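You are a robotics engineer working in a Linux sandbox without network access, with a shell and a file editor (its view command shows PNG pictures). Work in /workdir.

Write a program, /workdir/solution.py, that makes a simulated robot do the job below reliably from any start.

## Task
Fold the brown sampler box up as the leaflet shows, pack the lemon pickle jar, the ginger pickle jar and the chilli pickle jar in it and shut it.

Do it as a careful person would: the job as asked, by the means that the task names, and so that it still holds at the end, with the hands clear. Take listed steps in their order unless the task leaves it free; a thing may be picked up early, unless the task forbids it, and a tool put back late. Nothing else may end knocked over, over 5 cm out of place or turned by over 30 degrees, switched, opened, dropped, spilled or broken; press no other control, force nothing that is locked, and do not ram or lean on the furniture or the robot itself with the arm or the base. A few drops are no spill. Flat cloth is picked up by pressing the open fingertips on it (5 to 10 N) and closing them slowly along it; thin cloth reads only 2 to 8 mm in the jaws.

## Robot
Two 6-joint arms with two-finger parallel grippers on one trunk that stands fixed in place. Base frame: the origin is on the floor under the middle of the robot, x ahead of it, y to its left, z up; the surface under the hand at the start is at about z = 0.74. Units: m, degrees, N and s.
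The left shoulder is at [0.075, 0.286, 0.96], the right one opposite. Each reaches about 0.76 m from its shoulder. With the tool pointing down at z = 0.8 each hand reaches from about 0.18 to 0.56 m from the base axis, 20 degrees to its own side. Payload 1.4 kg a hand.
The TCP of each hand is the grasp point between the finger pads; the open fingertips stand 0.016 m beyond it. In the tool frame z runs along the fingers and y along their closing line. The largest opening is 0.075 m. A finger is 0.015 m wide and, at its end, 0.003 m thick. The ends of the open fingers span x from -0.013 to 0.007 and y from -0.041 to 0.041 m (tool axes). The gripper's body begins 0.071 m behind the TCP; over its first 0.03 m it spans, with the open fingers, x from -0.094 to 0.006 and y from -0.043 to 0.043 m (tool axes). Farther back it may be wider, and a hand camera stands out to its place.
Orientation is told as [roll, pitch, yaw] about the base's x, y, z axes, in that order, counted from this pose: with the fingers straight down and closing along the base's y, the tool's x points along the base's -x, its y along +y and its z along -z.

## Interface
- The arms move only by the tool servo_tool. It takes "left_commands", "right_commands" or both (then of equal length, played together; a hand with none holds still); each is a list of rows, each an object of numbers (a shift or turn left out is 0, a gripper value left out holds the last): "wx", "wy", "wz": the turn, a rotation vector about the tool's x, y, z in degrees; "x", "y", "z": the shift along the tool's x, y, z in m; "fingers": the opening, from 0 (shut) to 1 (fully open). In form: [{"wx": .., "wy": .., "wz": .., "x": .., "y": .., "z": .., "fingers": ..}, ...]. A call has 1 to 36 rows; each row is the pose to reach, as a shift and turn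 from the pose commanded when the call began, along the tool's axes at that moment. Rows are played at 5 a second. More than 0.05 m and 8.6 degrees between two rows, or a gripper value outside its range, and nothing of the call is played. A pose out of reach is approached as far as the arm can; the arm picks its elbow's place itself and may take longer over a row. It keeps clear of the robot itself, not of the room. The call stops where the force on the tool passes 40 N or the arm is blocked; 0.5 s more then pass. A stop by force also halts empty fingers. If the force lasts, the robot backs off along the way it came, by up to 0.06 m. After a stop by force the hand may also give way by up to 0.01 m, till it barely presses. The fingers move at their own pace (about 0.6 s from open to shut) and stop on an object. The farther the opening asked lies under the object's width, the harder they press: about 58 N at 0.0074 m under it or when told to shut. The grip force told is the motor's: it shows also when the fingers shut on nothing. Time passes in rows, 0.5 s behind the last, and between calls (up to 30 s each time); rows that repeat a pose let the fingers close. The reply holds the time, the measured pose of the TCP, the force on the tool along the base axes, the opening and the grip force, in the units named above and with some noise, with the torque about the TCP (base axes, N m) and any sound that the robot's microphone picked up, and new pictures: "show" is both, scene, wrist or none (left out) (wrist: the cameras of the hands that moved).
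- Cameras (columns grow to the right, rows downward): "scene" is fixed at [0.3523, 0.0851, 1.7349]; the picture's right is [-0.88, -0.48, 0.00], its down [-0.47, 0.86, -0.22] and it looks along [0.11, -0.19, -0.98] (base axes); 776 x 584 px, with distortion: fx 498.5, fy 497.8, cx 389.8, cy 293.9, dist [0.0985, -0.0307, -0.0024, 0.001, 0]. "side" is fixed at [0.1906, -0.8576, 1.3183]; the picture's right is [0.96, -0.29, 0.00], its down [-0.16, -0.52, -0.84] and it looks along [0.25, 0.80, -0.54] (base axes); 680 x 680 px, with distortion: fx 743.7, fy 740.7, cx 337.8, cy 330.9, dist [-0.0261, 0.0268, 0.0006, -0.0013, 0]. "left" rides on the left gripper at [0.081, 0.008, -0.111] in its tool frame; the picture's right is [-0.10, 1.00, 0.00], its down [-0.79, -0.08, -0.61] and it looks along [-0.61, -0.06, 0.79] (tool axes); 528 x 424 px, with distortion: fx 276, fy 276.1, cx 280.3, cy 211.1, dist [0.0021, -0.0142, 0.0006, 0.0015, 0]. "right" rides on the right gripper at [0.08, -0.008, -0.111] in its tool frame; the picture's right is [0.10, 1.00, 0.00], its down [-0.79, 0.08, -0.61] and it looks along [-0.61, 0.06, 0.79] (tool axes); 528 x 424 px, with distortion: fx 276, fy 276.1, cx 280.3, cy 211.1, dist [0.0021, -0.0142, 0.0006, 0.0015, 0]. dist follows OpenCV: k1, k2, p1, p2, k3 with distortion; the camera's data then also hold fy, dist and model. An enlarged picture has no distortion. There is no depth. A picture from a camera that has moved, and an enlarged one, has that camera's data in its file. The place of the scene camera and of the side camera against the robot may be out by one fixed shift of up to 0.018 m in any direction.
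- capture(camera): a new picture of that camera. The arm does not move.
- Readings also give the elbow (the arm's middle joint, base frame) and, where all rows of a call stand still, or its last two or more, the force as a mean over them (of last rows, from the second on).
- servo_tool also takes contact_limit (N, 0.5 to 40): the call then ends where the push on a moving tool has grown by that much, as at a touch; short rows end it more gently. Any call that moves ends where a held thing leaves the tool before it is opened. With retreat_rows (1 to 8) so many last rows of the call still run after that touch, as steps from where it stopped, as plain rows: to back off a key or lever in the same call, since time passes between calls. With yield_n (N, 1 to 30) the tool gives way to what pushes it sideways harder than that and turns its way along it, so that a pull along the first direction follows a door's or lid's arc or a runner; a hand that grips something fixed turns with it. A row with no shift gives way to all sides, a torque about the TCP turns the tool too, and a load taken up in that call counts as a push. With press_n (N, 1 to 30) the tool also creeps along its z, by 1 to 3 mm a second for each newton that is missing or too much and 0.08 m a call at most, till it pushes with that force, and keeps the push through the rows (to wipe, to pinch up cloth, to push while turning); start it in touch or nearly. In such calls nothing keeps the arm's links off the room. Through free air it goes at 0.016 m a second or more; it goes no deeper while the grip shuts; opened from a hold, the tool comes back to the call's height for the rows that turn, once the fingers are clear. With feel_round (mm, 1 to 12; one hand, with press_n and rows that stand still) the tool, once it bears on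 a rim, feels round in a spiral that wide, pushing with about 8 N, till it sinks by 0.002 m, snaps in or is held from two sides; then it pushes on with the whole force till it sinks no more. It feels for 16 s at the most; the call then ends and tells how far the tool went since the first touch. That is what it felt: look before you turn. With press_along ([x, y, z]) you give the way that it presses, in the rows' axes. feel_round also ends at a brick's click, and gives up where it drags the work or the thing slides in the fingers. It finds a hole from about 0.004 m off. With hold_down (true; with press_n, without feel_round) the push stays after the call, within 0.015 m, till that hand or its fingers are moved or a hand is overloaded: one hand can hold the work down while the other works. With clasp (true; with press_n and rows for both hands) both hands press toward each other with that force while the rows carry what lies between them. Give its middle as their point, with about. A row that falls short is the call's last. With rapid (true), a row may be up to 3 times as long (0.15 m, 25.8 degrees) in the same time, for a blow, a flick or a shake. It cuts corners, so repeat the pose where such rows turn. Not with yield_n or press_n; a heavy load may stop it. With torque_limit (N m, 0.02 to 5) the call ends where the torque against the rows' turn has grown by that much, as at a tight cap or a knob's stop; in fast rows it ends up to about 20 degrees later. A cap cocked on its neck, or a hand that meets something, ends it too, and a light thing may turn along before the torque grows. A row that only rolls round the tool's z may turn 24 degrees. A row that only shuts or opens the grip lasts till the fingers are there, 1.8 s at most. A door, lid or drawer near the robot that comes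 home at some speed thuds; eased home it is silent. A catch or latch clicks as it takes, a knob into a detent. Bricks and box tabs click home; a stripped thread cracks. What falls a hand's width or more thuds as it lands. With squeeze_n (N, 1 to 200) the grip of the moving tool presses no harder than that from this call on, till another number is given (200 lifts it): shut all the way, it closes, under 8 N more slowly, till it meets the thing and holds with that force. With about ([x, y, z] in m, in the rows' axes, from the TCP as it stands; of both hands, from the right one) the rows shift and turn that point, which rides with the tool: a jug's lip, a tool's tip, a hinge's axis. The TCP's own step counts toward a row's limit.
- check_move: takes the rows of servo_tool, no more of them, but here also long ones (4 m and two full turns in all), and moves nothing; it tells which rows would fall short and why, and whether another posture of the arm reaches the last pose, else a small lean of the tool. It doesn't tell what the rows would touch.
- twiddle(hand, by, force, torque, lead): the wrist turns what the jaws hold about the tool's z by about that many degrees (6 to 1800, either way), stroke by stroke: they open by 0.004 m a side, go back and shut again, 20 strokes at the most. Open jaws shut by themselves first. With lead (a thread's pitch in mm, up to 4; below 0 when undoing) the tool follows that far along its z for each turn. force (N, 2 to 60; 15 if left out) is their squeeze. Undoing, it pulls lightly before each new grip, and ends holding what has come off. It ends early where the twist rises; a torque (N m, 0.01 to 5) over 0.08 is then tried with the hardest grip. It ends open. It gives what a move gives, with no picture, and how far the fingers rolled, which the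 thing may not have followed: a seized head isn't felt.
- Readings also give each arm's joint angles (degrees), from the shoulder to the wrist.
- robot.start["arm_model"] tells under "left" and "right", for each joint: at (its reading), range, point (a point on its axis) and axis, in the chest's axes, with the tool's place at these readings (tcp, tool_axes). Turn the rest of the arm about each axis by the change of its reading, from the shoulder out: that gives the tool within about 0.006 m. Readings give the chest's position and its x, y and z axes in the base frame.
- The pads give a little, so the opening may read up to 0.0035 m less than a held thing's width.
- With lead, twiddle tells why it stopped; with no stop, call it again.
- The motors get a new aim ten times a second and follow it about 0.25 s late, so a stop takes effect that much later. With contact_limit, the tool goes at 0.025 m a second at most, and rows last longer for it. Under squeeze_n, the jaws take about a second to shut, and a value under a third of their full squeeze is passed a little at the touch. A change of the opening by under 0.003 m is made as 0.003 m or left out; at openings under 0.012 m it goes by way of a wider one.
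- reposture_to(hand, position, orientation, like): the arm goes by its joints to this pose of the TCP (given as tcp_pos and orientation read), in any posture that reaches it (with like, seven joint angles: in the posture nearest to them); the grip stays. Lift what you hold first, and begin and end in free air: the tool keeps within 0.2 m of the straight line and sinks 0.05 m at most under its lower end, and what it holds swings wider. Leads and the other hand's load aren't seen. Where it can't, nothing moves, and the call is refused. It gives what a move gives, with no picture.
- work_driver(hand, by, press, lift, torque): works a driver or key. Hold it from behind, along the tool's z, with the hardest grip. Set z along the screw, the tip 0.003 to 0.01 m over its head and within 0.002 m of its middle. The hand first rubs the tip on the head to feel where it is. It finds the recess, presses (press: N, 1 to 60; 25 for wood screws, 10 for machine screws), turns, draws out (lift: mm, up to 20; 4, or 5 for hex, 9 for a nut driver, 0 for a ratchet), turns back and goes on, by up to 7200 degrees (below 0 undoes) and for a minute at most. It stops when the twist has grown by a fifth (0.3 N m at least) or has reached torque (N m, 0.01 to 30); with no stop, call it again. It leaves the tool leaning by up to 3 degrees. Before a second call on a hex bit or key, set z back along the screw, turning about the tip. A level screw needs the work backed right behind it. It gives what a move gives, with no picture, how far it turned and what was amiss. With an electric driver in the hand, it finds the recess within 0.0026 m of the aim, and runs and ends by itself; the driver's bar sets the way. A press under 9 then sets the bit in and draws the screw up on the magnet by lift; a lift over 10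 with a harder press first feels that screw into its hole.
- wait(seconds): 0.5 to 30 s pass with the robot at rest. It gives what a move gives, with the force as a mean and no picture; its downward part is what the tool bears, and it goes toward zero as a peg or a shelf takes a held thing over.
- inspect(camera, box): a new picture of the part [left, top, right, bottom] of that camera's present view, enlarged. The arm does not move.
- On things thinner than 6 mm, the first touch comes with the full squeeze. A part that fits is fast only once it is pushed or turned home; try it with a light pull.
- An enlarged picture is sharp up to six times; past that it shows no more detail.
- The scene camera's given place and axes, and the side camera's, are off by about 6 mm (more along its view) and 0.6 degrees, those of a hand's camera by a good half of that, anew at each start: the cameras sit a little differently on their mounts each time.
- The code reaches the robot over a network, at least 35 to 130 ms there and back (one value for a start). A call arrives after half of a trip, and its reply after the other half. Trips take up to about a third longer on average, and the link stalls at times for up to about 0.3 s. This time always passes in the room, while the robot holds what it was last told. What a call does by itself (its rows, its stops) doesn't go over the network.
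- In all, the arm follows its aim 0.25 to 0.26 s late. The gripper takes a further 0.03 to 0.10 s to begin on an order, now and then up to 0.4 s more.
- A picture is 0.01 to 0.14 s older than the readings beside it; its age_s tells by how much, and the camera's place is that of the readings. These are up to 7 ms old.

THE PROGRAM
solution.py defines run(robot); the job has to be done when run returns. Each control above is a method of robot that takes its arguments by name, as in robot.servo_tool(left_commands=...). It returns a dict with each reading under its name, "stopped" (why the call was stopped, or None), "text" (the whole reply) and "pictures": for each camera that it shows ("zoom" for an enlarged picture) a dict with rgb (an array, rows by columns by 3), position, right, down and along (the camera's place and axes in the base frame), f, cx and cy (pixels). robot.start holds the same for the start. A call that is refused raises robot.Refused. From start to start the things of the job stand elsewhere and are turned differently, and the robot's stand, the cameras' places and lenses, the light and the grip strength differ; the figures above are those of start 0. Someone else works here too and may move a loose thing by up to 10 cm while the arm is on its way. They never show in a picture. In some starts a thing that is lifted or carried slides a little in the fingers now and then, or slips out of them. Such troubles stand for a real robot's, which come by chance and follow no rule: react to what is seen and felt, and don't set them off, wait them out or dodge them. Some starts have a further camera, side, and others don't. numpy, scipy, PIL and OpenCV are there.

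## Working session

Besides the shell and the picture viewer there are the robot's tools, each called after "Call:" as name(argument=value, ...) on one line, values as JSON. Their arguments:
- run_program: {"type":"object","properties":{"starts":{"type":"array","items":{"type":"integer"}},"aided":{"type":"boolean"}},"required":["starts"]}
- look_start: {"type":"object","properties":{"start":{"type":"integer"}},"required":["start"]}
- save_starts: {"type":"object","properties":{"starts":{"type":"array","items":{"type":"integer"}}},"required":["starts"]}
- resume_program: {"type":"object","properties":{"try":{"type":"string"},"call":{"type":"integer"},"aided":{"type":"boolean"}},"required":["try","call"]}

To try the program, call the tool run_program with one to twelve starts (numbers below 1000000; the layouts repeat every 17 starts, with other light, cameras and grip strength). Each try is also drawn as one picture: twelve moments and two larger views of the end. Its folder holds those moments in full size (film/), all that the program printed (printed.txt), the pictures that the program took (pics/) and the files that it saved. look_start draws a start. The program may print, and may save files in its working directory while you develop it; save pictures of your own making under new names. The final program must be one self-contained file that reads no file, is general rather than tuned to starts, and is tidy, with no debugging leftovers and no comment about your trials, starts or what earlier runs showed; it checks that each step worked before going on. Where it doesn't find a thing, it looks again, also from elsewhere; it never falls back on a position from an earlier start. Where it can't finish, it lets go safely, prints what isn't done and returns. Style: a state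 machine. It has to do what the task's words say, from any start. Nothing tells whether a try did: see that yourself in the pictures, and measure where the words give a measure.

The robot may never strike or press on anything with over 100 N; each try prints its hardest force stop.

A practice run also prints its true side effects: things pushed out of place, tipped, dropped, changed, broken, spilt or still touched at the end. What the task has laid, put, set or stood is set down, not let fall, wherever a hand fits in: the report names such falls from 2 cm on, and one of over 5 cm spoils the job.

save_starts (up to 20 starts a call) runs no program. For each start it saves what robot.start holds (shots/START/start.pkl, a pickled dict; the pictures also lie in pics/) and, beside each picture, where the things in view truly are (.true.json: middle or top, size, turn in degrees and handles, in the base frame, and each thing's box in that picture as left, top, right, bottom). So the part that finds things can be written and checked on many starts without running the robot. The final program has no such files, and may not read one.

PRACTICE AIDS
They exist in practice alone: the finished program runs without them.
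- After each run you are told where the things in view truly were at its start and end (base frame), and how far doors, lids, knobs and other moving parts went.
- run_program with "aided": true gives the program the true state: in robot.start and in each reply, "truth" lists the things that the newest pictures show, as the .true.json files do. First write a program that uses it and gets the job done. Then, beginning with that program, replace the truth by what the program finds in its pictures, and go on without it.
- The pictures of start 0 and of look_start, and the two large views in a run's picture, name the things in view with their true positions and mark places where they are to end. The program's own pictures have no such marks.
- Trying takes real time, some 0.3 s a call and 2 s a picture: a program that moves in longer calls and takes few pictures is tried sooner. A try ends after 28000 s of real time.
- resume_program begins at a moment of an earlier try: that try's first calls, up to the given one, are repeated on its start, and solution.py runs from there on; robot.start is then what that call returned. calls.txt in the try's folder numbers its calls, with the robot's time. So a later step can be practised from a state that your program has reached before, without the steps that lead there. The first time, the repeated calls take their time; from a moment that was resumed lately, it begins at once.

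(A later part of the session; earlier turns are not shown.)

```bash
cd /workdir; sed -n 331,610p src/m5_job.py
```

```text
        for name, angle in (('front', 89.5), ('top', 77), ('inner', 102), ('near wall', 89), ('far wall', 89), ('near front ear', 90), ('far front ear', 90)):
            self.tracker.lock(name, angle)
        self.rest('right')
        self.let_go('left')
        return self.back_wall

    # ---- back wall, wings and flap

    def prepare_tipping(self):
        """Sets up the function that tips the tray, which the left hand holds, about a line across it: it gives the
        tray's frame and the hand's aim. The tray slides on the table meanwhile, so that the hand stays within reach."""
        box, aim_for = self.tracker.box, self.grip_on_box('left')

        def tipped(angle, hinge):
            c, s = cs(angle)
            axes, edge = box.axes @ rot(ALONG, -angle), box.point((hinge + (83 - hinge) * (1 - c) + 30 * s, 0, 0))
            tray = Frame(edge - axes[:, 0] * hinge / 1000, axes)
            return tray, aim_for(tray)._replace(at=edge - box.axes[:, 0] * 0.049)
        self.tipped = tipped

    def level_tray(self):
        """Lays the tray flat again, if the left hand holds it tipped."""
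        if self.tipped:
            tipped, self.tipped = self.tipped, None
            tray, flat = tipped(0, 0)
            angle = -rotvec(self.arms['left'].pose.R @ flat.R.T) @ tray.axes[:, 1] / RAD
            if abs(angle) > 4:
                self.go('left', [tipped(a, 88 if angle < 0 else -86.5)[1] for a in steps(angle, 0, 5)])

    def back_wall(self):
        """Tips the tray up onto its back wall, which lies on the table."""
        self.take_front_wall()
        self.carry('left', TIP_PLACE)
        self.prepare_tipping()
        course = [(a, 6 * ramp(a, 0, 25)) for a in steps(0, 89, 5) + [89] * 6] + [(a, 2 * ramp(a, 40, 89)) for a in steps(89, 0, 6)]
        self.go('left', [self.tipped(angle, -86.5)[1]._replace(force=-UP * newtons) for angle, newtons in course])
        self.level_tray()
        require(self.arms['left'].width > 7, 'the box slipped out of the jaws')
        self.tracker.loosen(4)
        require(self.measure('back', (35, 18, 0), 'scene', 'left') > 6, 'the back wall does not stay bent')
        self.done.add('back wall')
        return self.crease_lid

    def on_flap(self, lid, v, lean, opening, out=0):
        """The jaws astride the flap of a lid in this frame, leaning at an angle to the table."""
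        slope = math.degrees(math.atan2(-lid.axes[2, 0], lid.axes[2, 2]))
        return withdrawn(lid.crease((-298.4, v, 0), (-1, 0, 0), ALONG).astride(lean - slope, opening, 18, 25), out)

    def crease_lid(self):
        """The left hand offers the flap to the right one, which bends the lid over while it keeps the back wall down."""
        def offered(opening, out=0):
            return self.on_flap(self.tracker.panel('lid'), -20, self.slope() + self.tracker.angle('flap') + 25 + out / 4, opening, out)

        self.take_front_wall()
        self.carry('left', LID_PLACE)
        self.prepare_tipping()
        tipped, flat = self.tipped, self.tracker.box
        self.go('left', [tipped(angle, 88)[1] for angle in steps(0, -25, 5)])
        try:
            self.tracker.box = tipped(-25, 88)[0]
            self.tracker.loosen(3, back=8, lid=4)
            self.approach('right', lambda: offered(70, 45), 'scene')
            self.go('right', [offered(70), offered(40), offered(12)])
            self.pinch('right', offered(0), 1, 4.5, 'the flap')
        finally:
            self.tracker.box = flat
        start = -25, self.tracker.angle('back'), self.tracker.angle('lid')
        course = [*np.linspace(start, (0, 15, 70), 7), *np.linspace((0, 15, 70), (15, 0, 114), 7), *[(15, 0, 114)] * 6,
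                  *np.linspace((15, 0, 114), (0, 32, 56), 7)]
        ways = {'left': [], 'right': []}
        for angle, back, lid in course:
            tray, aim = tipped(angle, 88 if angle < 0 else -135.4)
            ways['left'].append(aim)
            ways['right'].append(self.on_flap(self.tracker.panel('lid', tray, back=back, lid=lid), -20, back + lid - angle, 0))
        self.rig.move(ways)
        last = ways['right'][-1]._replace(opening=30)
        self.go('right', [last] * 2 + [withdrawn(last, 45)])
        self.level_tray()
        self.tracker.expect('back', 28, 12)
        self.tracker.loosen(3, flap=4)
        require(self.measure('lid', (58, 35, 5), 'scene', 'right', 'left') > 30, 'the lid does not stay bent')
        self.done.add('lid crease')
        return self.wings

    def lid(self, slope=None):
        """The frame of the lid as it stands, or as it would stand if it were pushed to this slope."""
        back, lid = self.tracker.angle('back'), self.tracker.angle('lid')
        change = 0 if slope is None else slope - back - lid
        return self.tracker.panel('lid', back=back + 0.25 * change, lid=lid + 0.75 * change)

    def wings(self):
        self.take_front_wall()
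        self.carry('left', WING_PLACE)
        for s in SIDES:
            wing = SIDES[s] + ' wing'
            if self.tracker.angle(wing) < 50:
                self.bend_wing(s)
            for _ in range(3):
                if wing not in self.done:
                    self.squeeze_wing(s)
            require(wing in self.done, f'the {wing} does not stay in')
        return self.flap

    def bend_wing(self, s):
        wing = SIDES[s] + ' wing'

        def on_wing(angle, opening, slope=70, out=0):
            tip = self.lid(slope).crease((-257, s * 77, 0), (0, s, 0), (-1, 0, 0)).point(way(angle) * 20)
            crease = self.lid(70).crease((-257, s * 77, 0), (0, s, 0), (-1, 0, 0))
            return withdrawn(crease.aim(np.zeros(3), -ALONG, -way(angle), opening)._replace(tip=tip), out)

        self.tracker.loosen(1, back=2, lid=4)
        self.approach('right', lambda: on_wing(self.tracker.angle(wing), 60, self.slope(), 70), 'scene')
        angle, slope = self.tracker.angle(wing), self.slope()
        self.go('right', [on_wing(angle, 60, slope)] + [on_wing(angle, 60 - 45 * k, slope + (70 - slope) * k) for k in (0.3, 0.6, 1)])
        self.pinch('right', on_wing(angle, 0), 1, 4.5, f'the {wing}')
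        self.go('right', [on_wing(a, 0) for a in steps(angle, 138) + [138] * 2 + steps(138, 75)] + [on_wing(75, 16)] * 2 + [on_wing(75, 25, out=70)])
        self.tracker.expect(wing, 72, 8)
        self.tracker.loosen(2, back=5, lid=7)
        self.locate('scene', 'right')
        require(self.tracker.angle(wing) > 50, f'the {wing} does not stay bent')

    def squeeze_wing(self, s):
        """One finger stays behind the lid while the other sweeps the wing over and squeezes it flat against the lid."""
        wing = SIDES[s] + ' wing'

        def astride(v, inner, outer, newtons=0, out=0):
            aim = self.lid(min(self.slope(), 78)).aim((0, 0, 0), (1, 0, 0), (0, -s, 0), inner - outer, (0, -s * newtons, 0))
            return aim._replace(tip=self.lid().point((-253 - out, s * v, (inner + outer) / 2)))

        self.approach('right', lambda: astride(112, 33, -20, out=80))
        self.go('right', [astride(112, 33, -20)])
        self.go('right', [astride(*step) for step in ((90, 33, -20, 1), (78, 33, -16, 3), (66, 30, -12, 3.5), (56, 26, -8, 3.5),
                                                     (50, 19, -5, 3), (45, 13, -3, 2), (40, 11, -3, 2))], pace=0.25)
        self.go('right', [astride(40, 4.5, -1.5)._replace(opening=0)] * 8)
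        flat = 2 < self.arms['right'].width < 9
        self.go('right', [astride(56, 15, -10), astride(80, 30, -15), astride(104, 30, -15), astride(104, 30, -15, out=90)])
        self.tracker.expect(wing, 91 if flat else 80, 4)
        self.tracker.loosen(2, back=3, lid=5)
        self.locate('scene', 'right')
        if flat and self.tracker.angle(wing) > LEAST[wing]:
            self.done.add(wing)

    def flap(self):
        def on_flap(slope, lean, opening, out=0):
            return self.on_flap(self.lid(slope), 25, lean, opening, out)

        def standing(opening, out=0):
            return on_flap(self.slope(), self.slope() + self.tracker.angle('flap') - 8, opening, out)

        self.take_front_wall()
        self.rest('right')
        self.carry('left', SHUT_PLACE)
        if 'flap' not in self.done:
            self.approach('right', lambda: standing(70, 55))
            self.go('right', [standing(70), standing(40), standing(12)])
            lean = 68 + self.tracker.angle('flap')
            self.pinch('right', on_flap(68, lean, 0), 1, 4.5, 'the flap')
            self.go('right', [on_flap(*at, 0) for at in np.linspace((68, lean), (22, 160), 12)])
            require(self.arms['right'].width > 1, 'the flap slipped out of the jaws')
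            self.go('right', [on_flap(*at, 0) for at in np.linspace((22, 160), (54, 123), 6)] + [on_flap(54, 123, 20)] * 2 + [on_flap(54, 123, 30, 60)])
            self.tracker.expect('flap', 66, 2)
            self.tracker.loosen(2, back=5, lid=9)
            self.locate('scene', 'right')
            self.rest('right')
            self.done.add('flap')
        self.let_go('left')
        return self.pack

    # ---- jars and lid

    def packed(self, jar):
        return np.abs(self.tracker.box.local(self.tracker.jar(jar))[:2]).max() < 68

    def place_box(self):
        """Brings the box back to where it is packed and shut, should it have been moved."""
        self.rest_both()
        self.locate('scene')
        if self.misplaced(SHUT_PLACE, 18):
            self.take_front_wall()
            self.carry('left', SHUT_PLACE)
            self.let_go('left')
            self.rest('left')

    def pack(self):
        """Packs the jar that is easiest to reach, or brings one closer."""
        self.place_box()
        self.find_jars([jar for jar in LIDS if jar not in self.done])
        outside = [jar for jar in LIDS if not self.packed(jar)]
        self.stowed = {jar: self.tracker.box.local(self.tracker.jar(jar)) for jar in LIDS if jar not in outside}
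        self.done = self.done - set(LIDS) | set(self.stowed)
        if not outside:
            return self.lower_lid
        pocket = max(POCKETS, key=lambda pocket: min([50] + [np.linalg.norm(other - pocket) for other in self.stowed.values()]))
        targets = [(self.tracker.box.point(pocket), self.tracker.heading - 90 + yaw) for yaw in (10, 0)]
        moves = [(least < 0, move.grip, jar, move) for jar in outside for least in (2, -5) if (move := self.plan_move(jar, targets, least))]
        if not moves:
            self.shift_jar(max(outside, key=lambda jar: self.grasps(jar)[:1]), self.swept(SHUT_PLACE))
        elif self.pick(*(chosen := min(moves, key=lambda move: move[:2])[2:])):
            self.set_down(*chosen, pocket)
        return self.pack

    def at_back(self, u, z, lean=16, newtons=0, pitch=8):
        """The right hand behind the box, wide open, told by its lower fingertip."""
        crease = self.tracker.box.crease((-86.5, 0, HALF), (-1, 0, 0), ALONG)
        return crease.finger(np.array([-86.5 - u, 0, z - HALF]), lean, -75, pitch=pitch, force=unit([-1, 0, -0.3]) * newtons)

    def at_front(self, u, z, lean=50, gap=0, force=None):
        """The left hand before the box, told by its upper fingertip."""
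        return self.front().finger(np.array([u - 86.5, 0, z - HALF]), lean, gap, pitch=22, force=force)

    def lower_lid(self):
        """One right finger raises the back wall and the other brings the lid down, until the wings are in the tray.
        The left fingers keep the box from sliding away."""
        self.approach('left', lambda: self.at_front(125, 80))
        self.go('left', [self.at_front(115, 44), self.at_front(87, 44)], pace=0.5)
        self.tracker.loosen(1)
        low = ramp(self.slope(), 72, 46)
        self.approach('right', lambda: self.at_back(-210 - 80 * low, 25 + 15 * low, 26 + 9 * low, 0, 8 + 7 * low))
        self.go('right', [self.at_back(-210, 25, 26), self.at_back(-180, 11, 19)]
                + [self.at_back(u, z) for u, z in ((-160, 11), (-140, 11), (-122, 11), (-119, 19), (-116, 27))])
        push = ((-112, 31, 2), (-108, 33, 3), (-104, 34, 4), (-100, 34, 5), (-96, 34, 6), (-92, 34, 7), (-88, 34, 7), (-88, 34, 7))
        self.rig.move({'left': [self.at_front(87, 44, force=np.array([-n, 0, 0])) for _, _, n in push],
                       'right': [self.at_back(u, z, 16, n) for u, z, n in push]})
        self.go('right', [self.at_back(-88, 34, lean, 6) for lean in steps(16, 56, 5)])
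        self.go('left', [self.at_front(u, 44) for u in (92, 100, 125)] + [self.at_front(135, 60)])
        self.tracker.loosen(6, flap=4)
        self.locate('left', 'scene', spread=2, guesses=[dict(back=back, lid=lid) for back, lid in ((86, 69), (72, 65), (58, 58))])
        require(self.slope() > 148 and min(self.tracker.angle(SIDES[s] + ' wing') for s in SIDES) > 75, 'the wings did not go in')
        return self.tuck_flap

    def tuck_flap(self):
        """The left hand straddles the lid's front edge: one finger holds the flap in while the other presses the lid down."""
        def astride(gape, flap, clear=0, lower=None):
            edge = (-86.5, 0, HALF) + way(180 - back) * 48.9 + way(gape) * 163
            upper = edge - way(gape) * 22 + way(gape + 90) * (HALF + clear)
            u, _, z = upper - (lower or edge + way(gape - flap) * 21 + way(gape - flap + 90) * (HALF + clear))
            return self.at_front(upper[0], upper[2], math.degrees(math.atan2(-u, z)), math.hypot(u, z))

        back, gape, flap = self.tracker.angle('back'), 180 - self.slope(), self.tracker.angle('flap')
        self.go('left', [self.at_front(135, 90), withdrawn(astride(gape, flap, 12), 45), astride(gape, flap, 12), astride(gape, flap, 3)]
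                + [astride(*angles) for angles in np.linspace((gape, flap), (20, 118), 8)] + [astride(angle, 118) for angle in (20, 18, 16, 14, 12, 12)])
        self.go('left', [astride(gape, 90, 0, (u, 0, z)) for gape, u, z in ((11.5, 76, 67), (11, 86, 70), (10, 100, 69), (8, 110, 62), (5, 112, 54), (2, 112, 46), (0, 112, 41))])
        self.rig.move({'left': [astride(10, 90, 0, (112, 0, 68)), self.at_front(115, 120, 60, 60)],
                       'right': [withdrawn(self.arms['right'].pose, millimetres) for millimetres in (20, 80)]})
        self.tracker.loosen(6)
        self.look_at_lid()
        require(self.slope() > 168, 'the flap did not go in')
        self.done.add('flap in the tray')
        return self.press_lid

    def look_at_lid(self):
        self.locate('left', 'scene', spread=3, guesses=[dict(back=back, lid=lid, flap=flap) for back, lid, flap in (
            (87, 93, 88), (87, 85, 90), (86, 74, 72), (65, 62, 70), (45, 55, 70))])

    def press_lid(self):
        """Presses the lid and the front wall's top home."""
        def on_top(u, z, newtons=0):
            return self.on_top(u, 0, z, newtons, (0.3, -0.15))

        self.rest('left')
        self.approach('right', lambda: on_top(62, 110))
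        for u, newtons in ((60, 10), (82, 24), (80.5, 29)):
            self.go('right', [on_top(u, z) for z in (80, 70, 62, 57)] + [on_top(u, 54, newtons * k) for k in (0.3, 0.6) + (1,) * 10] + [on_top(u, 80)])
        self.rest('right')
        return self.inspect

    def inspect(self):
        self.travel('left', self.at_front(115, 120, 60, 60))
        self.tracker.loosen(3)
        self.look_at_lid()
        require(self.slope() > 175, 'the lid does not stay shut')
        self.done.add('shut lid')
        self.rest('left')
        return None
```

```bash
cd /workdir; cat src/m3_rig.py
```

```text
# ---------------------------------------------------------------- where things are

class Trouble(Exception):
    """A step did not work."""


def require(condition, problem):
    if not condition:
        raise Trouble(problem)


def error_modes(chain, q):
    """How the fingertips' true pose departs from the read one, per standard deviation of each cause."""
    tip, R, points, axes = chain.forward(q)
    J = chain.jacobian(q)[2] * RAD
    shift, swing = np.vstack([np.eye(3), np.zeros((3, 3))]) / 1000, np.vstack([np.zeros((3, 3)), np.eye(3)]) * RAD
    load = np.cross(axes, tip - R[:, 2] * 0.12 - points)[:, 2] * 9.81
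    base = swing - np.vstack([skew(tip - points[0]), np.zeros((3, 3))]) * RAD
    return np.hstack([shift * 6.3, base * 0.65, J[:, 3:] * 1.9, shift @ frame(axes[5], axes[4]), swing @ R * 0.3,
                      J * load * [0.06, 0.06, 0.06, 0.8, 0.8, 0.8], shift * 1.5, swing * 0.35])


class Tracker:
    """A Kalman filter over the box's pose and creases, the errors of the arms and the fixed camera, and the jars."""
    SOURCE = {'scene': slice(20, 26), 'left': slice(26, 53), 'right': slice(53, 80)}
    JAR = {jar: 80 + 2 * i for i, jar in enumerate(LIDS)}

    def __init__(self):
        self.x = np.zeros(86)
        self.x[:3] = 0.4, -0.1, TABLE
        self.P = np.diag(np.r_[0.02, 0.02, 0.001, 0.002, 0.002, 0.06, np.full(14, 0.005), np.ones(66)] ** 2)
        self.posture = dict.fromkeys(HANDS, np.zeros(6))
        self.outline, self.locked, self.leaflet = Outline(), set(), None

    @staticmethod
    def placed(x):
        return Frame(x[:3], turn([x[3], x[4], 0]) @ turn([0, 0, x[5]]))

    @property
    def state(self):
        return self.x.copy(), self.P.copy()

    @state.setter
    def state(self, state):
        self.x, self.P = state[0].copy(), state[1].copy()

    @property
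    def box(self):
        return self.placed(self.x.copy())

    @box.setter
    def box(self, box):
        self.x[:3], self.x[3:5] = box.origin, rotvec(box.axes @ rot(UP, -self.heading))[:2]

    @property
    def heading(self):
        return self.x[5] / RAD

    def angle(self, name):
        return self.x[5 + NAMES.index(name)] / RAD

    def panel(self, name, box=None, **creases):
        """The frame in which a panel has its coordinates of the flat blank; the box may be given another frame or other angles."""
        angles, box = [creases.get(crease, self.angle(crease)) * RAD for crease in NAMES[1:]], box or self.box
        R, t = (part[NAMES.index(name)] for part in unfold(angles))
        return Frame(box.point(t), box.axes @ R)

    def surface(self):
        return self.outline.surface(self.x[6:20])

    def reset(self, i, value, spread):
        self.P[i], self.P[:, i] = 0, 0
        self.x[i], self.P[i, i] = value, spread ** 2

    def expect(self, name, angle, spread):
        self.reset(5 + NAMES.index(name), angle * RAD, spread * RAD)

    def put(self, x, y, heading, spread):
        for i, value, scale in ((0, x, 0.001), (1, y, 0.001), (5, heading * RAD, 0.25 * RAD)):
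            self.reset(i, value, spread * scale)

    def loosen(self, spread, **creases):
        """Allows for the box having slid by about this many millimetres, and for creases having moved, unless they are locked."""
        self.P[[0, 1, 5], [0, 1, 5]] += (spread * np.array([0.001, 0.001, 0.25 * RAD])) ** 2
        for name in creases.keys() - self.locked:
            self.P[5 + NAMES.index(name), 5 + NAMES.index(name)] += (creases[name] * RAD) ** 2

    def lock(self, name, angle):
        self.expect(name, angle, 0.3)
        self.locked.add(name)

    def kept(self, hand, q):
        """The share of the arm's local error at the last look that still holds in this posture."""
        return math.exp(-np.sum((q - self.posture[hand]) ** 2))

    def error(self, hand, chain, q):
        return error_modes(chain, q) @ (self.x[self.SOURCE[hand]] * np.r_[np.ones(21), np.full(6, self.kept(hand, q))])

    def arrive(self, hand, q):
        local, kept = np.arange(self.SOURCE[hand].stop - 6, self.SOURCE[hand].stop), 0.9 * self.kept(hand, q)
        self.x[local] *= kept
        self.P[local] *= kept
        self.P[:, local] *= kept
        self.P[local, local] += 1 - kept ** 2
        self.posture[hand] = q

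    def observe(self, view):
        """Updates the state from a view, if the box's edges are found in it; gives the fit or None."""
        self.loosen(0, **{name: 1 for name in NAMES[1:] if abs(self.angle(name)) > 6})
        M = np.zeros((26, len(self.x)))
        M[:20, :20], M[20:, self.SOURCE[view.camera]] = np.eye(20), view.modes

        def place(y):
            box, eye = self.placed(y), view.eye(y[20:])
            return y[6:20], eye.axes.T @ box.axes, eye.local(box.origin) / 1000

        y, S = M @ self.x, M @ self.P @ M.T
        fit = fit_outline(view.picture, y, S, box_outline(self.outline, place), card_edges)
        if fit is None or fit['weight'].sum() < 3:
            return None
        fit['score'] = (fit['support'] - 0.4) @ fit['weight']
        fit['weight'] *= np.where(fit['tags'][:, 1], 0.25, 1)
        fit['quality'] = np.average(fit['support'], weights=fit['weight'])
        if fit['quality'] < 0.5:
            return None
        gain = np.linalg.solve(S + np.eye(26) * 1e-13, M @ self.P).T
        self.x = self.x + gain @ (fit['x'] - y)
        self.P = self.P + gain @ (fit['P'] - S) @ gain.T
        self.P = (self.P + self.P.T) / 2
        return fit

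    def jar(self, jar):
        return np.r_[self.x[self.JAR[jar]:][:2], TABLE]

    def put_jar(self, jar, place, spread):
        for k in (0, 1):
            self.reset(self.JAR[jar] + k, place[k], spread / 1000)

    def sight(self, view, jar):
        """Updates the state from where a view shows a jar's lid; tells whether it does."""
        found = spot_lid(view.picture, self.eye(view), jar)
        if found is None:
            return False
        seen, i = self.eye(view).local(found[0]), self.JAR[jar]

        def miss(x):
            X = view.eye(view.modes @ x[self.SOURCE[view.camera]]).local((x[i], x[i + 1], LID_HEIGHT))
            return X[:2] * seen[2] / X[2] - seen[:2]

        for moved in (np.linalg.norm(found[0][:2] - self.x[i:i + 2]) > 0.15, True):
            if moved and found[1] > CLEAR_LID and self.P[i, i] < 0.5:
                return False
            if moved:
                self.put_jar(jar, found[0], 100)
            error = miss(self.x)
            H = np.array([miss(self.x + d) - error for d in np.eye(len(self.x)) * 1e-5]).T / 1e-5
            S = H @ self.P @ H.T + np.eye(2) * found[1] ** 2
            if error @ np.linalg.solve(S, error) < 14:
                break
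        gain = np.linalg.solve(S, H @ self.P).T
        self.x, self.P = self.x - gain @ error, self.P - gain @ S @ gain.T
        return True

    def eye(self, view):
        return view.eye(view.modes @ self.x[self.SOURCE[view.camera]])


class View(collections.namedtuple('View', 'camera picture carrier mount modes')):
    """A picture with the read pose of what carries its camera, the mount on that, and the modes of its error."""

    def eye(self, error):
        R = turn(error[3:]) @ self.carrier.axes
        return Frame(self.carrier.origin + error[:3] + R @ self.mount[0], R @ self.mount[1])


# ---------------------------------------------------------------- the robot

CHEST = np.array([[-0.1, -0.43, 0.80], [0.15, 0.43, 0.89]])
HEAD = np.array([[-0.15, -0.15, 0.89], [0.05, 0.15, 1.5]])


def hand_balls(opening):
    """Balls that cover a hand, in the tool's axes from between the fingertips: x, y, z and radius."""
    finger = [(x, y + opening / 2, z, r) for x, y, z, r in (
        (2, 2, -5, 5), (-9, 2, -5, 5), (1, 4, -16, 6), (-17, 3, -16, 6), (0, 6, -29, 8), (-28, 4, -29, 7),
        (-3, 9, -45, 11), (-40, 5, -44, 9), (-6, 12, -65, 15), (-56, 6, -61, 11), (-74, 6, -77, 12))]
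    finger += [(-15, 26, -100, 24), (-72, 22, -100, 22)]
    middle = [(-35, 0, -110, 28), (0, 0, -135, 36), (0, 0, -175, 45), (50, 0, -140, 12), (90, 0, -138, 20)]
    return np.array(finger + [(x, -y, z, r) for x, y, z, r in finger] + middle) / 1000


class Arm:
    """One arm: its kinematics, its camera's mount, its last readings and the pose last commanded."""
    STIFFNESS = np.array([250, 400, 350, 11, 12, 10.0])

    def __init__(self, name, start, tracker):
        self.name, self.tracker = name, tracker
        self.chain = Chain(start['arm_model'][name], np.array(start['chest position']))
        self.read(start)
        self.command, self.stopped = self.reading, False
        picture, (tip, R) = Picture(start['pictures'][name]), self.reading
        self.nominal = R.T @ (picture.position - tip), R.T @ picture.axes
        self.mount = fit_mount(picture, *self.nominal)

    def read(self, reply):
        def value(key):
            return np.array(reply[f'{self.name}_{key}'])
        R = Rotation.from_euler('xyz', value('orientation'), degrees=True).as_matrix() @ DOWN
        self.reading = value('tcp_pos') + R[:, 2] * TIP, R
        self.joints = value('joint angles')
        self.q = self.joints[Chain.JOINTS] * RAD
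        self.width, self.grip, self.force = float(value('width')) * 1000, float(value('grip_force')), value('ft_force')

    @property
    def pose(self):
        """Where the fingertips truly are."""
        return self.true_pose(self.q, *self.reading)

    @property
    def astray(self):
        return np.linalg.norm(self.command[0] - self.reading[0])

    def true_pose(self, q, tip, R):
        error = self.tracker.error(self.name, self.chain, q)
        return Aim(tip + error[:3], turn(error[3:]) @ R)

    def radial(self, point):
        return bearing(point - self.chain.points[0])

    def solve(self, aim, q=None):
        """Posture and margin to the limits for an aim, and the pose to command so that the soft joints give its force."""
        q = self.chain.inverse(aim.tip, aim.R, q)[0]
        error = self.tracker.error(self.name, self.chain, q)
        q, margin = self.chain.inverse(aim.tip - error[:3], turn(-error[3:]) @ aim.R, q)
        bent = q
        if aim.force is not None:
            lever = np.zeros(3) if aim.at is None else aim.at - aim.tip
            bent = q + self.chain.jacobian(q)[2].T @ np.r_[aim.force, np.cross(lever, aim.force)] / self.STIFFNESS
        return q, margin, self.chain.forward(np.clip(bent, *self.chain.limits.T))[:2]

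    def balls(self, Q, opening, errors=None):
        """Centres and radii of balls that cover the hand and the arm, for a stack of postures with these errors of pose."""
        errors = self.errors(Q) if errors is None else errors
        tip, R, points, axes = self.chain.forward(Q)
        hand, k = hand_balls(opening), np.linspace(0, 1, 5)[:, None]
        offsets = hand[:, :3] @ R.transpose(0, 2, 1)
        links = [points[:, None, a] * (1 - k) + points[:, None, a + 1] * k for a in (2, 3)]
        links.append(points[:, None, 4] - axes[:, None, 4] * self.chain.axes[0, 2] * 0.045)
        centres = np.concatenate([(tip + errors[:, :3])[:, None] + offsets + np.cross(errors[:, None, 3:], offsets)] + links, 1)
        return centres, np.r_[hand[:, 3], np.full(5, 0.05), np.full(5, 0.045), 0.038]

    def errors(self, Q):
        return np.array([self.tracker.error(self.name, self.chain, q) for q in Q])


class Rig:
    """Moves the arms through aims and takes pictures."""

    def __init__(self, robot, tracker):
        self.robot, self.tracker, self.heard = robot, tracker, ''
        self.arms = {name: Arm(name, robot.start, tracker) for name in HANDS}
        self.scene = {key: value for key, value in robot.start['pictures']['scene'].items() if key != 'rgb'}
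        self.scene_size = robot.start['pictures']['scene']['rgb'].shape[1::-1]

    def rows(self, ways, pace):
        """Evenly spaced commands for each hand, with the hands' aims kept in step."""
        rows = {name: [] for name in ways}
        last = {name: (self.arms[name].command, self.arms[name].q) for name in ways}
        for i in range(max(map(len, ways.values()))):
            legs = {}
            for name, aims in ways.items():
                aim, (begin, q) = aims[min(i, len(aims) - 1)], last[name]
                if aim.tip is not None:
                    q, margin, end = self.arms[name].solve(aim, q)
                    require(margin > -3, 'a pose is out of reach')
                    last[name] = end, q
                end = last[name][0]
                legs[name] = begin, end[0] - begin[0], rotvec(begin[1].T @ end[1]), aim.opening
            n = math.ceil(max(max(np.linalg.norm(d) / 0.04, np.linalg.norm(w) / (8.4 * RAD), 0.01) for _, d, w, _ in legs.values()) / pace)
            for name, ((tip, R), d, w, opening) in legs.items():
                rows[name] += [(tip + d * k / n, R @ turn(w * k / n), opening) for k in range(1, n + 1)]
        return rows

    def move(self, ways, pace=1.0, holding=False, **options):
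        """Plays the aims of one hand or both. Unless a hand is holding a jar, card that leaves the jaws ends nothing."""
        rows = self.rows(ways, pace)
        while any(rows.values()):
            commands = {}
            for name, poses in rows.items():
                tip0, R0 = self.arms[name].command
                commands[name + '_commands'] = [
                    dict(zip(('x', 'y', 'z', 'wx', 'wy', 'wz'), np.r_[R0.T @ (tip - tip0 - (R - R0)[:, 2] * TIP), rotvec(R0.T @ R) / RAD].tolist()),
                         **({} if opening is None else {'fingers': float(np.clip(opening / 75, 0, 1))}))
                    for tip, R, opening in poses[:36]]
            reply = self.take(self.call('servo_tool', **commands, **options))
            row = re.search(r'stopped in row (\d+)', reply['text'])
            missed = any(float(far) > 0.008 or float(askew) > 4 for far, askew in re.findall(r'short by ([\d.]+) m and ([\d.]+)', reply['text']))
            done, short = int(row.group(1)) if row else 36, reply['stopped'] or missed
            for name, arm in self.arms.items():
                if name in rows:
                    arm.command = rows[name][:done][-1][:2]
                if (short or 'now the measured one' in reply['text']) and (name in rows or f'{name} hand' in reply['text']):
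                    arm.command, arm.stopped = arm.reading, True
                arm.stopped |= name in rows and 'short by' in reply['text']
            if short:
                require('held thing left' in reply['text'] and not holding, reply['stopped'] or 'a pose is out of reach')
                rows = {name: self.bridge(self.arms[name].command, poses[min(done, len(poses) - 1):]) for name, poses in rows.items()}
            else:
                rows = {name: poses[36:] for name, poses in rows.items()}

    @staticmethod
    def bridge(begin, poses):
        """The remaining commands, led into from where a stop left the hand."""
        (tip, R), (end_tip, end_R, opening) = begin, poses[0]
        return [(tip + (end_tip - tip) * k, R @ turn(rotvec(R.T @ end_R) * k), opening) for k in (1 / 3, 2 / 3)] + poses

    def settle(self, hand):
        """Commands the pose of a hand in free air outright, where the pose that its rows count from is known only roughly."""
        arm = self.arms[hand]
        if arm.stopped or arm.astray > 0.004:
            tip, R = arm.command
            with contextlib.suppress(Trouble):
                self.take(self.call('reposture_to', hand=hand, position=(tip - R[:, 2] * TIP).tolist(), like=arm.joints.tolist(),
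                                    orientation=Rotation.from_matrix(R @ DOWN).as_euler('xyz', degrees=True).tolist()))
                arm.stopped = False

    def call(self, control, **arguments):
        try:
            reply = getattr(self.robot, control)(**arguments)
        except self.robot.Refused as refusal:
            raise Trouble(str(refusal)) from refusal
        self.heard += reply['text']
        return reply

    def take(self, reply):
        for arm in self.arms.values():
            arm.read(reply)
        return reply

    def wait(self, seconds):
        self.take(self.call('wait', seconds=seconds))

    def view(self, camera, centre=None, half=0.3):
        """A new view, with the robot masked out; the fixed camera's may be enlarged round a point."""
        if centre is None or camera in HANDS:
            reply = self.call('capture', camera=camera)
        else:
            X = np.array([self.scene[key] for key in ('right', 'down', 'along')]) @ (centre - self.scene['position'])
            uv, reach = X[:2] / X[2] * self.scene['f'] + [self.scene['cx'], self.scene['cy']], half * self.scene['f'] / X[2]
            window = np.r_[np.maximum(uv - reach, 0), np.minimum(uv + reach, self.scene_size)].astype(int).tolist()
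            reply = self.call('inspect', camera=camera, box=window)
        picture = Picture(reply['pictures'].get('zoom') or reply['pictures'][camera])
        if camera in HANDS:
            arm = self.arms[camera]
            if arm.width > 74 and arm.mount[2] < 0.9:
                arm.mount = max(arm.mount, fit_mount(picture, *arm.nominal), key=lambda mount: mount[2])
            self.tracker.arrive(camera, arm.q)
            R = picture.axes @ arm.nominal[1].T
            view = View(camera, picture, Frame(picture.position - R @ arm.nominal[0], R), arm.mount, error_modes(arm.chain, arm.q))
            for piece in hand_pieces(arm.width):
                picture.hide((piece - arm.mount[0]) @ arm.mount[1], 1)
        else:
            view = View(camera, picture, Frame(picture.position, picture.axes), (np.zeros(3), np.eye(3)),
                        np.diag([0.008] * 3 + [0.6 * RAD] * 3))
        eye = self.tracker.eye(view)
        picture.hide(eye.local(np.array(list(itertools.product(*CHEST.T)))) / 1000, 3)
        for name, arm in self.arms.items():
            if name != camera:
                centres, radii = arm.balls(arm.q[None], arm.width)
                picture.hide_balls(eye.local(centres[0]) / 1000, radii + 0.012)
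        return view


class Planner:
    """Finds ways for an arm that keep clear of the room, the box, the jars and the other arm."""

    def __init__(self, rig, hand, jars, depth, opening, load=0):
        self.depth, self.leaflet = depth, rig.tracker.leaflet
        self.arm, self.opening, self.load, self.jars = rig.arms[hand], opening, load, np.reshape(list(jars), (-1, 3))
        other = rig.arms[HANDS[1 - HANDS.index(hand)]]
        centres, radii = other.balls(other.q[None], other.width)
        self.other = centres[0, radii > 0.0105], radii[radii > 0.0105] + 0.012
        self.card = cKDTree(rig.tracker.box.point(rig.tracker.surface()))

    def gaps(self, Q, errors=None):
        """For each posture, the least gap to each kind of obstacle."""
        C, r = self.arm.balls(Q, self.opening, errors)
        if self.load:
            C, r = np.concatenate([C, C[:, [0, 13]].mean(1)[:, None]], 1), np.r_[r, self.load]
        x, y, z = C.transpose(2, 0, 1)
        jar = np.hypot(np.maximum(np.linalg.norm(C[..., None, :2] - self.jars[:, :2], axis=-1) - 0.022, 0),
                       np.maximum(z - TABLE - 0.04, 0)[..., None]).min(2, initial=1)
        leaflet = (0.69 + 0.75 * (z - TABLE) - x + y) * 0.62
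        if self.leaflet:
            across, _, before = standing(*self.leaflet).local(C).transpose(2, 0, 1)
            leaflet = np.max([before, np.abs(across) - LEAFLET[0] / 2], 0) / 1000 - 0.008
        gaps = dict(table=z - TABLE, wall=(self.depth + 0.07 - x - y) * 0.71, jar=jar, leaflet=np.maximum(leaflet, z - TABLE - 0.27),
                    chest=np.linalg.norm(C - np.clip(C, *CHEST), axis=-1) - 0.25 * r,
                    head=np.linalg.norm(C - np.clip(C, *HEAD), axis=-1),
                    card=np.minimum(self.card.query(C, distance_upper_bound=0.09)[0], 0.09) - HALF / 1000,
                    arm=(np.linalg.norm(C[:, :, None] - self.other[0], axis=-1) - self.other[1]).min(2))
        return {kind: (gap - r).min(1) for kind, gap in gaps.items()}

    def rate(self, aims, ignore=()):
        """The least gap in millimetres along these aims. An arm that is nearly stretched counts as a small gap."""
        Q, q = [], None
        for aim in aims:
            q, margin, _ = self.arm.solve(aim, q)
            if margin < 0:
                return -1000
            Q.append(q)
        gaps = dict(self.gaps(np.array(Q)), elbow=(np.array(Q)[:, 2] / RAD - Chain.ELBOW_EASY) / 1000)
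        return min(gap.min() * 1000 for kind, gap in gaps.items() if kind not in ignore)

    def route(self, goal):
        """Postures from the present one to the goal, and how badly they cut into the wanted gaps."""
        chain, rng = self.arm.chain, np.random.default_rng(0)
        ends = np.array([self.arm.q, goal])
        end_tips, end_gaps, end_errors = chain.forward(ends)[0], self.gaps(ends), self.arm.errors(ends)

        def dense(vias, degrees):
            knots = [ends[0], *vias, ends[1]]
            return np.vstack([np.linspace(a, b, int(np.abs(b - a).max() / (degrees * RAD)) + 2)[1:] for a, b in zip(knots, knots[1:])])

        def cost(vias):
            Q = dense(vias, 2.5)
            travelled = np.linalg.norm(chain.forward(Q)[0][:, None] - end_tips, axis=2)
            short = sum(np.maximum(np.minimum(0.03, (end_gaps[kind] + 0.25 * travelled).min(1)) - 0.003 - gap, 0).sum()
                        for kind, gap in self.gaps(Q, np.linspace(*end_errors, len(Q))).items())
            return short * 3000 + len(Q), short

        low, high = np.maximum(chain.limits[:, 0] + 0.05, [-3, -3, Chain.ELBOW_EASY * RAD, -3, 0.25, -3]), chain.limits[:, 1] - [0.05, 0.05, 0.1, 0.05, 0.25, 0.05]
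        vias, best = [], cost([])
        for k in range(500 if best[1] > 0 else 0):
            fresh = k < 100 or not len(vias)
            around = np.linspace(*ends, 5)[1:4] if fresh else vias
            trial = around + rng.normal(size=(3, 6)) * (0.08 if fresh else rng.choice([0.03, 0.12]))
            trial = np.clip(trial + rng.normal(size=6) * (0.35 if fresh else 0.04), low, high)
            if (result := cost(trial)) < best:
                vias, best = trial, result
            if k > 160 and best[1] < 0.001:
                break
        return dense(vias, 6), best[1]
```

```bash
cd /workdir; cat t59.py; sed -n 1,110p src/m0_geo.py; cat off2.py
```

```text
from t27 import *
import t27, sys, multiprocessing as mp, random
t27.DEBUG=True
def one(a):
    f,jars=a; p,eye=loadpic(f); out=[]
    for j in jars:
        r=spot_fallen(p,eye,j)
        if r:
            c=r[3]+UP*.022; X=eye.local(c)/1000; uv=p.pixels(X); h=45/X[2]*p.f/1000; k=65/h
            im=cv2.warpAffine(p.rgb[:,:,::-1],np.array([[k,0,65-k*uv[0]],[0,k,65-k*uv[1]]]),(130,130),flags=cv2.INTER_CUBIC)
            for w in (p.pixels(eye.local(c+lid_rim(20,-20)@(rot(UP,r[4])@rot(ALONG,90)).T)/1000)-uv)*k+65: cv2.circle(im,tuple(w.round().astype(int).tolist()),0,(0,255,0),-1)
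            cv2.putText(im,'%s %.0f %.0f %.2f'%(j[0],*r[:3]),(0,12),0,.38,(255,255,255)); cv2.putText(im,'%s %.0f %.0f %.0f'%(f.split('_')[-1][0],*(r[3][:2]*1000),r[4]),(0,125),0,.38,(255,255,255)); out.append((r[0]-max(r[1],0),r[2],im))
    return out
if __name__=='__main__':
    P=[(f,['chilli']) for f in sorted(glob.glob('runs/113_start150/pics/3*.png')) if int(f.split('/')[-1][:3])>=314]
    N=[(f,LIDS) for f in glob.glob('runs/115_*/pics/*.png') if 'side' not in f]; random.seed(0); random.shuffle(N)
    pool=mp.Pool(2); A=sum(pool.map(one,P),[]); B=sum(pool.map(one,N[:300]),[])
    B=sorted([b for b in B if b[1]>.35],key=lambda b:-b[0]); A.sort(key=lambda b:-b[0]); print(len(P),len(A),len(B))
    T=[a[2] for a in A[::max(1,len(A)//24)]][:24]; T+=[T[0]*0]*(-len(T)%12); T+=[b[2] for b in B[:24]]; T+=[T[0]*0]*(-len(T)%12); cv2.imwrite('v/a.png',np.vstack([np.hstack(T[i:i+12]) for i in range(0,len(T),12)]))
"""Folds the sampler box in the leaflet's order, packs the three jars and shuts the lid.

Lengths are metres in the base frame and millimetres in the box frame (u towards the front
wall, v towards the near side wall, z up from the table). Angles are degrees unless noted.
"""
import collections
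import contextlib
import itertools
import math
import re

import cv2
import numpy as np
from scipy.spatial import cKDTree
from scipy.spatial.transform import Rotation

HANDS = ('left', 'right')
UP = np.array([0.0, 0.0, 1.0])
ALONG = np.array([0.0, 1.0, 0.0])
DOWN = np.diag([-1.0, 1.0, -1.0])
TABLE = 0.74
TIP = 0.016
RAD = math.pi / 180


# ---------------------------------------------------------------- geometry

def unit(v):
    v = np.asarray(v, float)
    return v / np.linalg.norm(v, axis=-1, keepdims=True)


def cs(angle):
    return math.cos(angle * RAD), math.sin(angle * RAD)


def turn(vector):
    """Rotation matrix of a rotation vector in radians."""
    return cv2.Rodrigues(np.array(vector, float))[0]


def rot(axis, angle):
    return turn(unit(axis) * angle * RAD)


def rotvec(R):
    return Rotation.from_matrix(R).as_rotvec()


def frame(z, x):
    """Tool axes with the fingers along z and the camera towards x."""
    z = unit(z)
    x = unit(np.asarray(x, float) - z * (z @ x))
    return np.stack([x, np.cross(z, x), z], 1)


def facing(azimuth, pitch=0):
    """Tool pointing down, camera behind it, fingers pitched forward towards the azimuth."""
    return rot(UP, azimuth) @ rot([0, 1, 0], -pitch) @ DOWN


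def steps(a, b, d=8):
    return list(np.linspace(a, b, int(math.ceil(abs(b - a) / d)) + 1))[1:]


def skew(v):
    return np.array([[0, -v[2], v[1]], [v[2], 0, -v[0]], [-v[1], v[0], 0]])


def bearing(v):
    return math.degrees(math.atan2(v[1], v[0]))


# A pose of the point midway between the fingertips, with the opening in mm and the force
# that the hand is to exert at a point (at the fingertips unless given).
Aim = collections.namedtuple('Aim', 'tip R opening force at', defaults=(None,) * 5)


class Frame:
    """Axes at a point of the room, in which places are told in millimetres."""

    def __init__(self, origin, axes):
        self.origin, self.axes = np.asarray(origin, float), np.asarray(axes, float)

    def point(self, p):
        return self.origin + np.asarray(p, float) @ self.axes.T / 1000

    def local(self, X):
        return (X - self.origin) @ self.axes * 1000

    def aim(self, tip, fingers, camera, opening=None, force=None, at=None):
        return Aim(self.point(tip), frame(self.axes @ fingers, self.axes @ camera), opening,
                   None if force is None else self.axes @ force, None if at is None else self.point(at))

    def crease(self, point, outward, camera):
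        return Crease(self.point(point), self.axes @ np.array([outward, camera, UP], float).T)


def way(angle):
    """Direction of a panel that is folded up by this angle, in the axes of its crease."""
    c, s = cs(angle)
    return np.array([c, 0, s])


class Crease(Frame):
    """Axes at a crease: outward, along it towards the hand's camera, and towards the inside face."""

    def jaws(self, tip, angle, opening, pitch=0, force=None, at=None):
        """The jaws parallel to a panel at this angle, pitched over towards the camera."""
        c, s = cs(pitch)
import pickle,sys,glob,json
exec(''.join(open('/workdir/src/'+f).read()+'\n\n' for f in ('m0_geo.py','m1_box.py','m2_see.py','m3_rig.py','m4_hands.py','m5_job.py')))
np.set_printoptions(precision=0,suppress=True,linewidth=200)
class Fake:
    def __init__(s,i): s.start=pickle.load(open(f'/workdir/shots/{i}/start.pkl','rb'))
job=Job(Fake(0)); tr=job.tracker
def park(h,aim=None):
    a=job.arms[h]; aim=aim or REST[h]; a.q=a.solve(aim)[0]; a.reading=a.command=(aim.tip,aim.R)
    if aim.opening is not None: a.width=aim.opening
def mk(place,**ang):
    tr.put(*place,1)
    for k,v in ang.items(): tr.expect(k.replace('_',' '),v,1)
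def chk(h,aims,show=False):
    a=job.arms[h]; q=None; Q=[]; M=[]; W=[]; w=0
    for aim in aims:
        if aim.tip is None: continue
        q,m0,(t,R)=a.solve(aim,q); w=w if aim.opening is None else aim.opening
        q,m=a.chain.inverse(t,R,q); Q.append(q); M.append(min(m,m0)); W.append(w)
    P=job.planner(h,max(W)); G={k:round(g.min()*1000) for k,g in P.gaps(np.array(Q)).items()}
    if show:
        for q,m,w in zip(Q,M,W): print('  ',np.degrees(q),round(m),{k:round(g[0]*1000) for k,g in job.planner(h,w).gaps(q[None]).items() if g[0]<.025})
    k=int(np.argmin(M))
    return round(M[k]),G,np.degrees(Q[k])
def brief(r): return 'm%d '%r[0]+(str(r[2]) if r[0]<6 else '')+' '.join('%s%d'%(k[:2],v) for k,v in r[1].items() if v<15 and k not in('card','table'))
for h in HANDS: park(h)
def load(f):
    n,state,last,blob=pickle.load(open(f,'rb')); blob=pickle.loads(blob)
    job.__dict__.update(blob['job']); tr.__dict__.update(blob['tracker'])
    for h,d in blob['arms'].items():
        a=job.arms[h]; c=a.chain; a.__dict__.update(d); a.chain=c; lim=c.limits; c.__dict__.update(d['chain']); c.limits=lim
job.arms['left'].stopped=False
_B=np.array([[2,19,-114,11],[-75,16,-88,45],[22,18,-158,22],[92,0,-137,23],[-2,26,-75,32.]]); _B=np.vstack([_B,_B*[1,-1,1,1]])/1000
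def body(aim):
    C=aim.tip+_B[:,:3]@aim.R.T; d=np.maximum([-.1,-.43,.807]-C,C-[.15,.43,.852]); return round((np.linalg.norm(np.maximum(d,0),axis=1)+np.minimum(d.max(1),0)-_B[:,3]).min()*1000)
```

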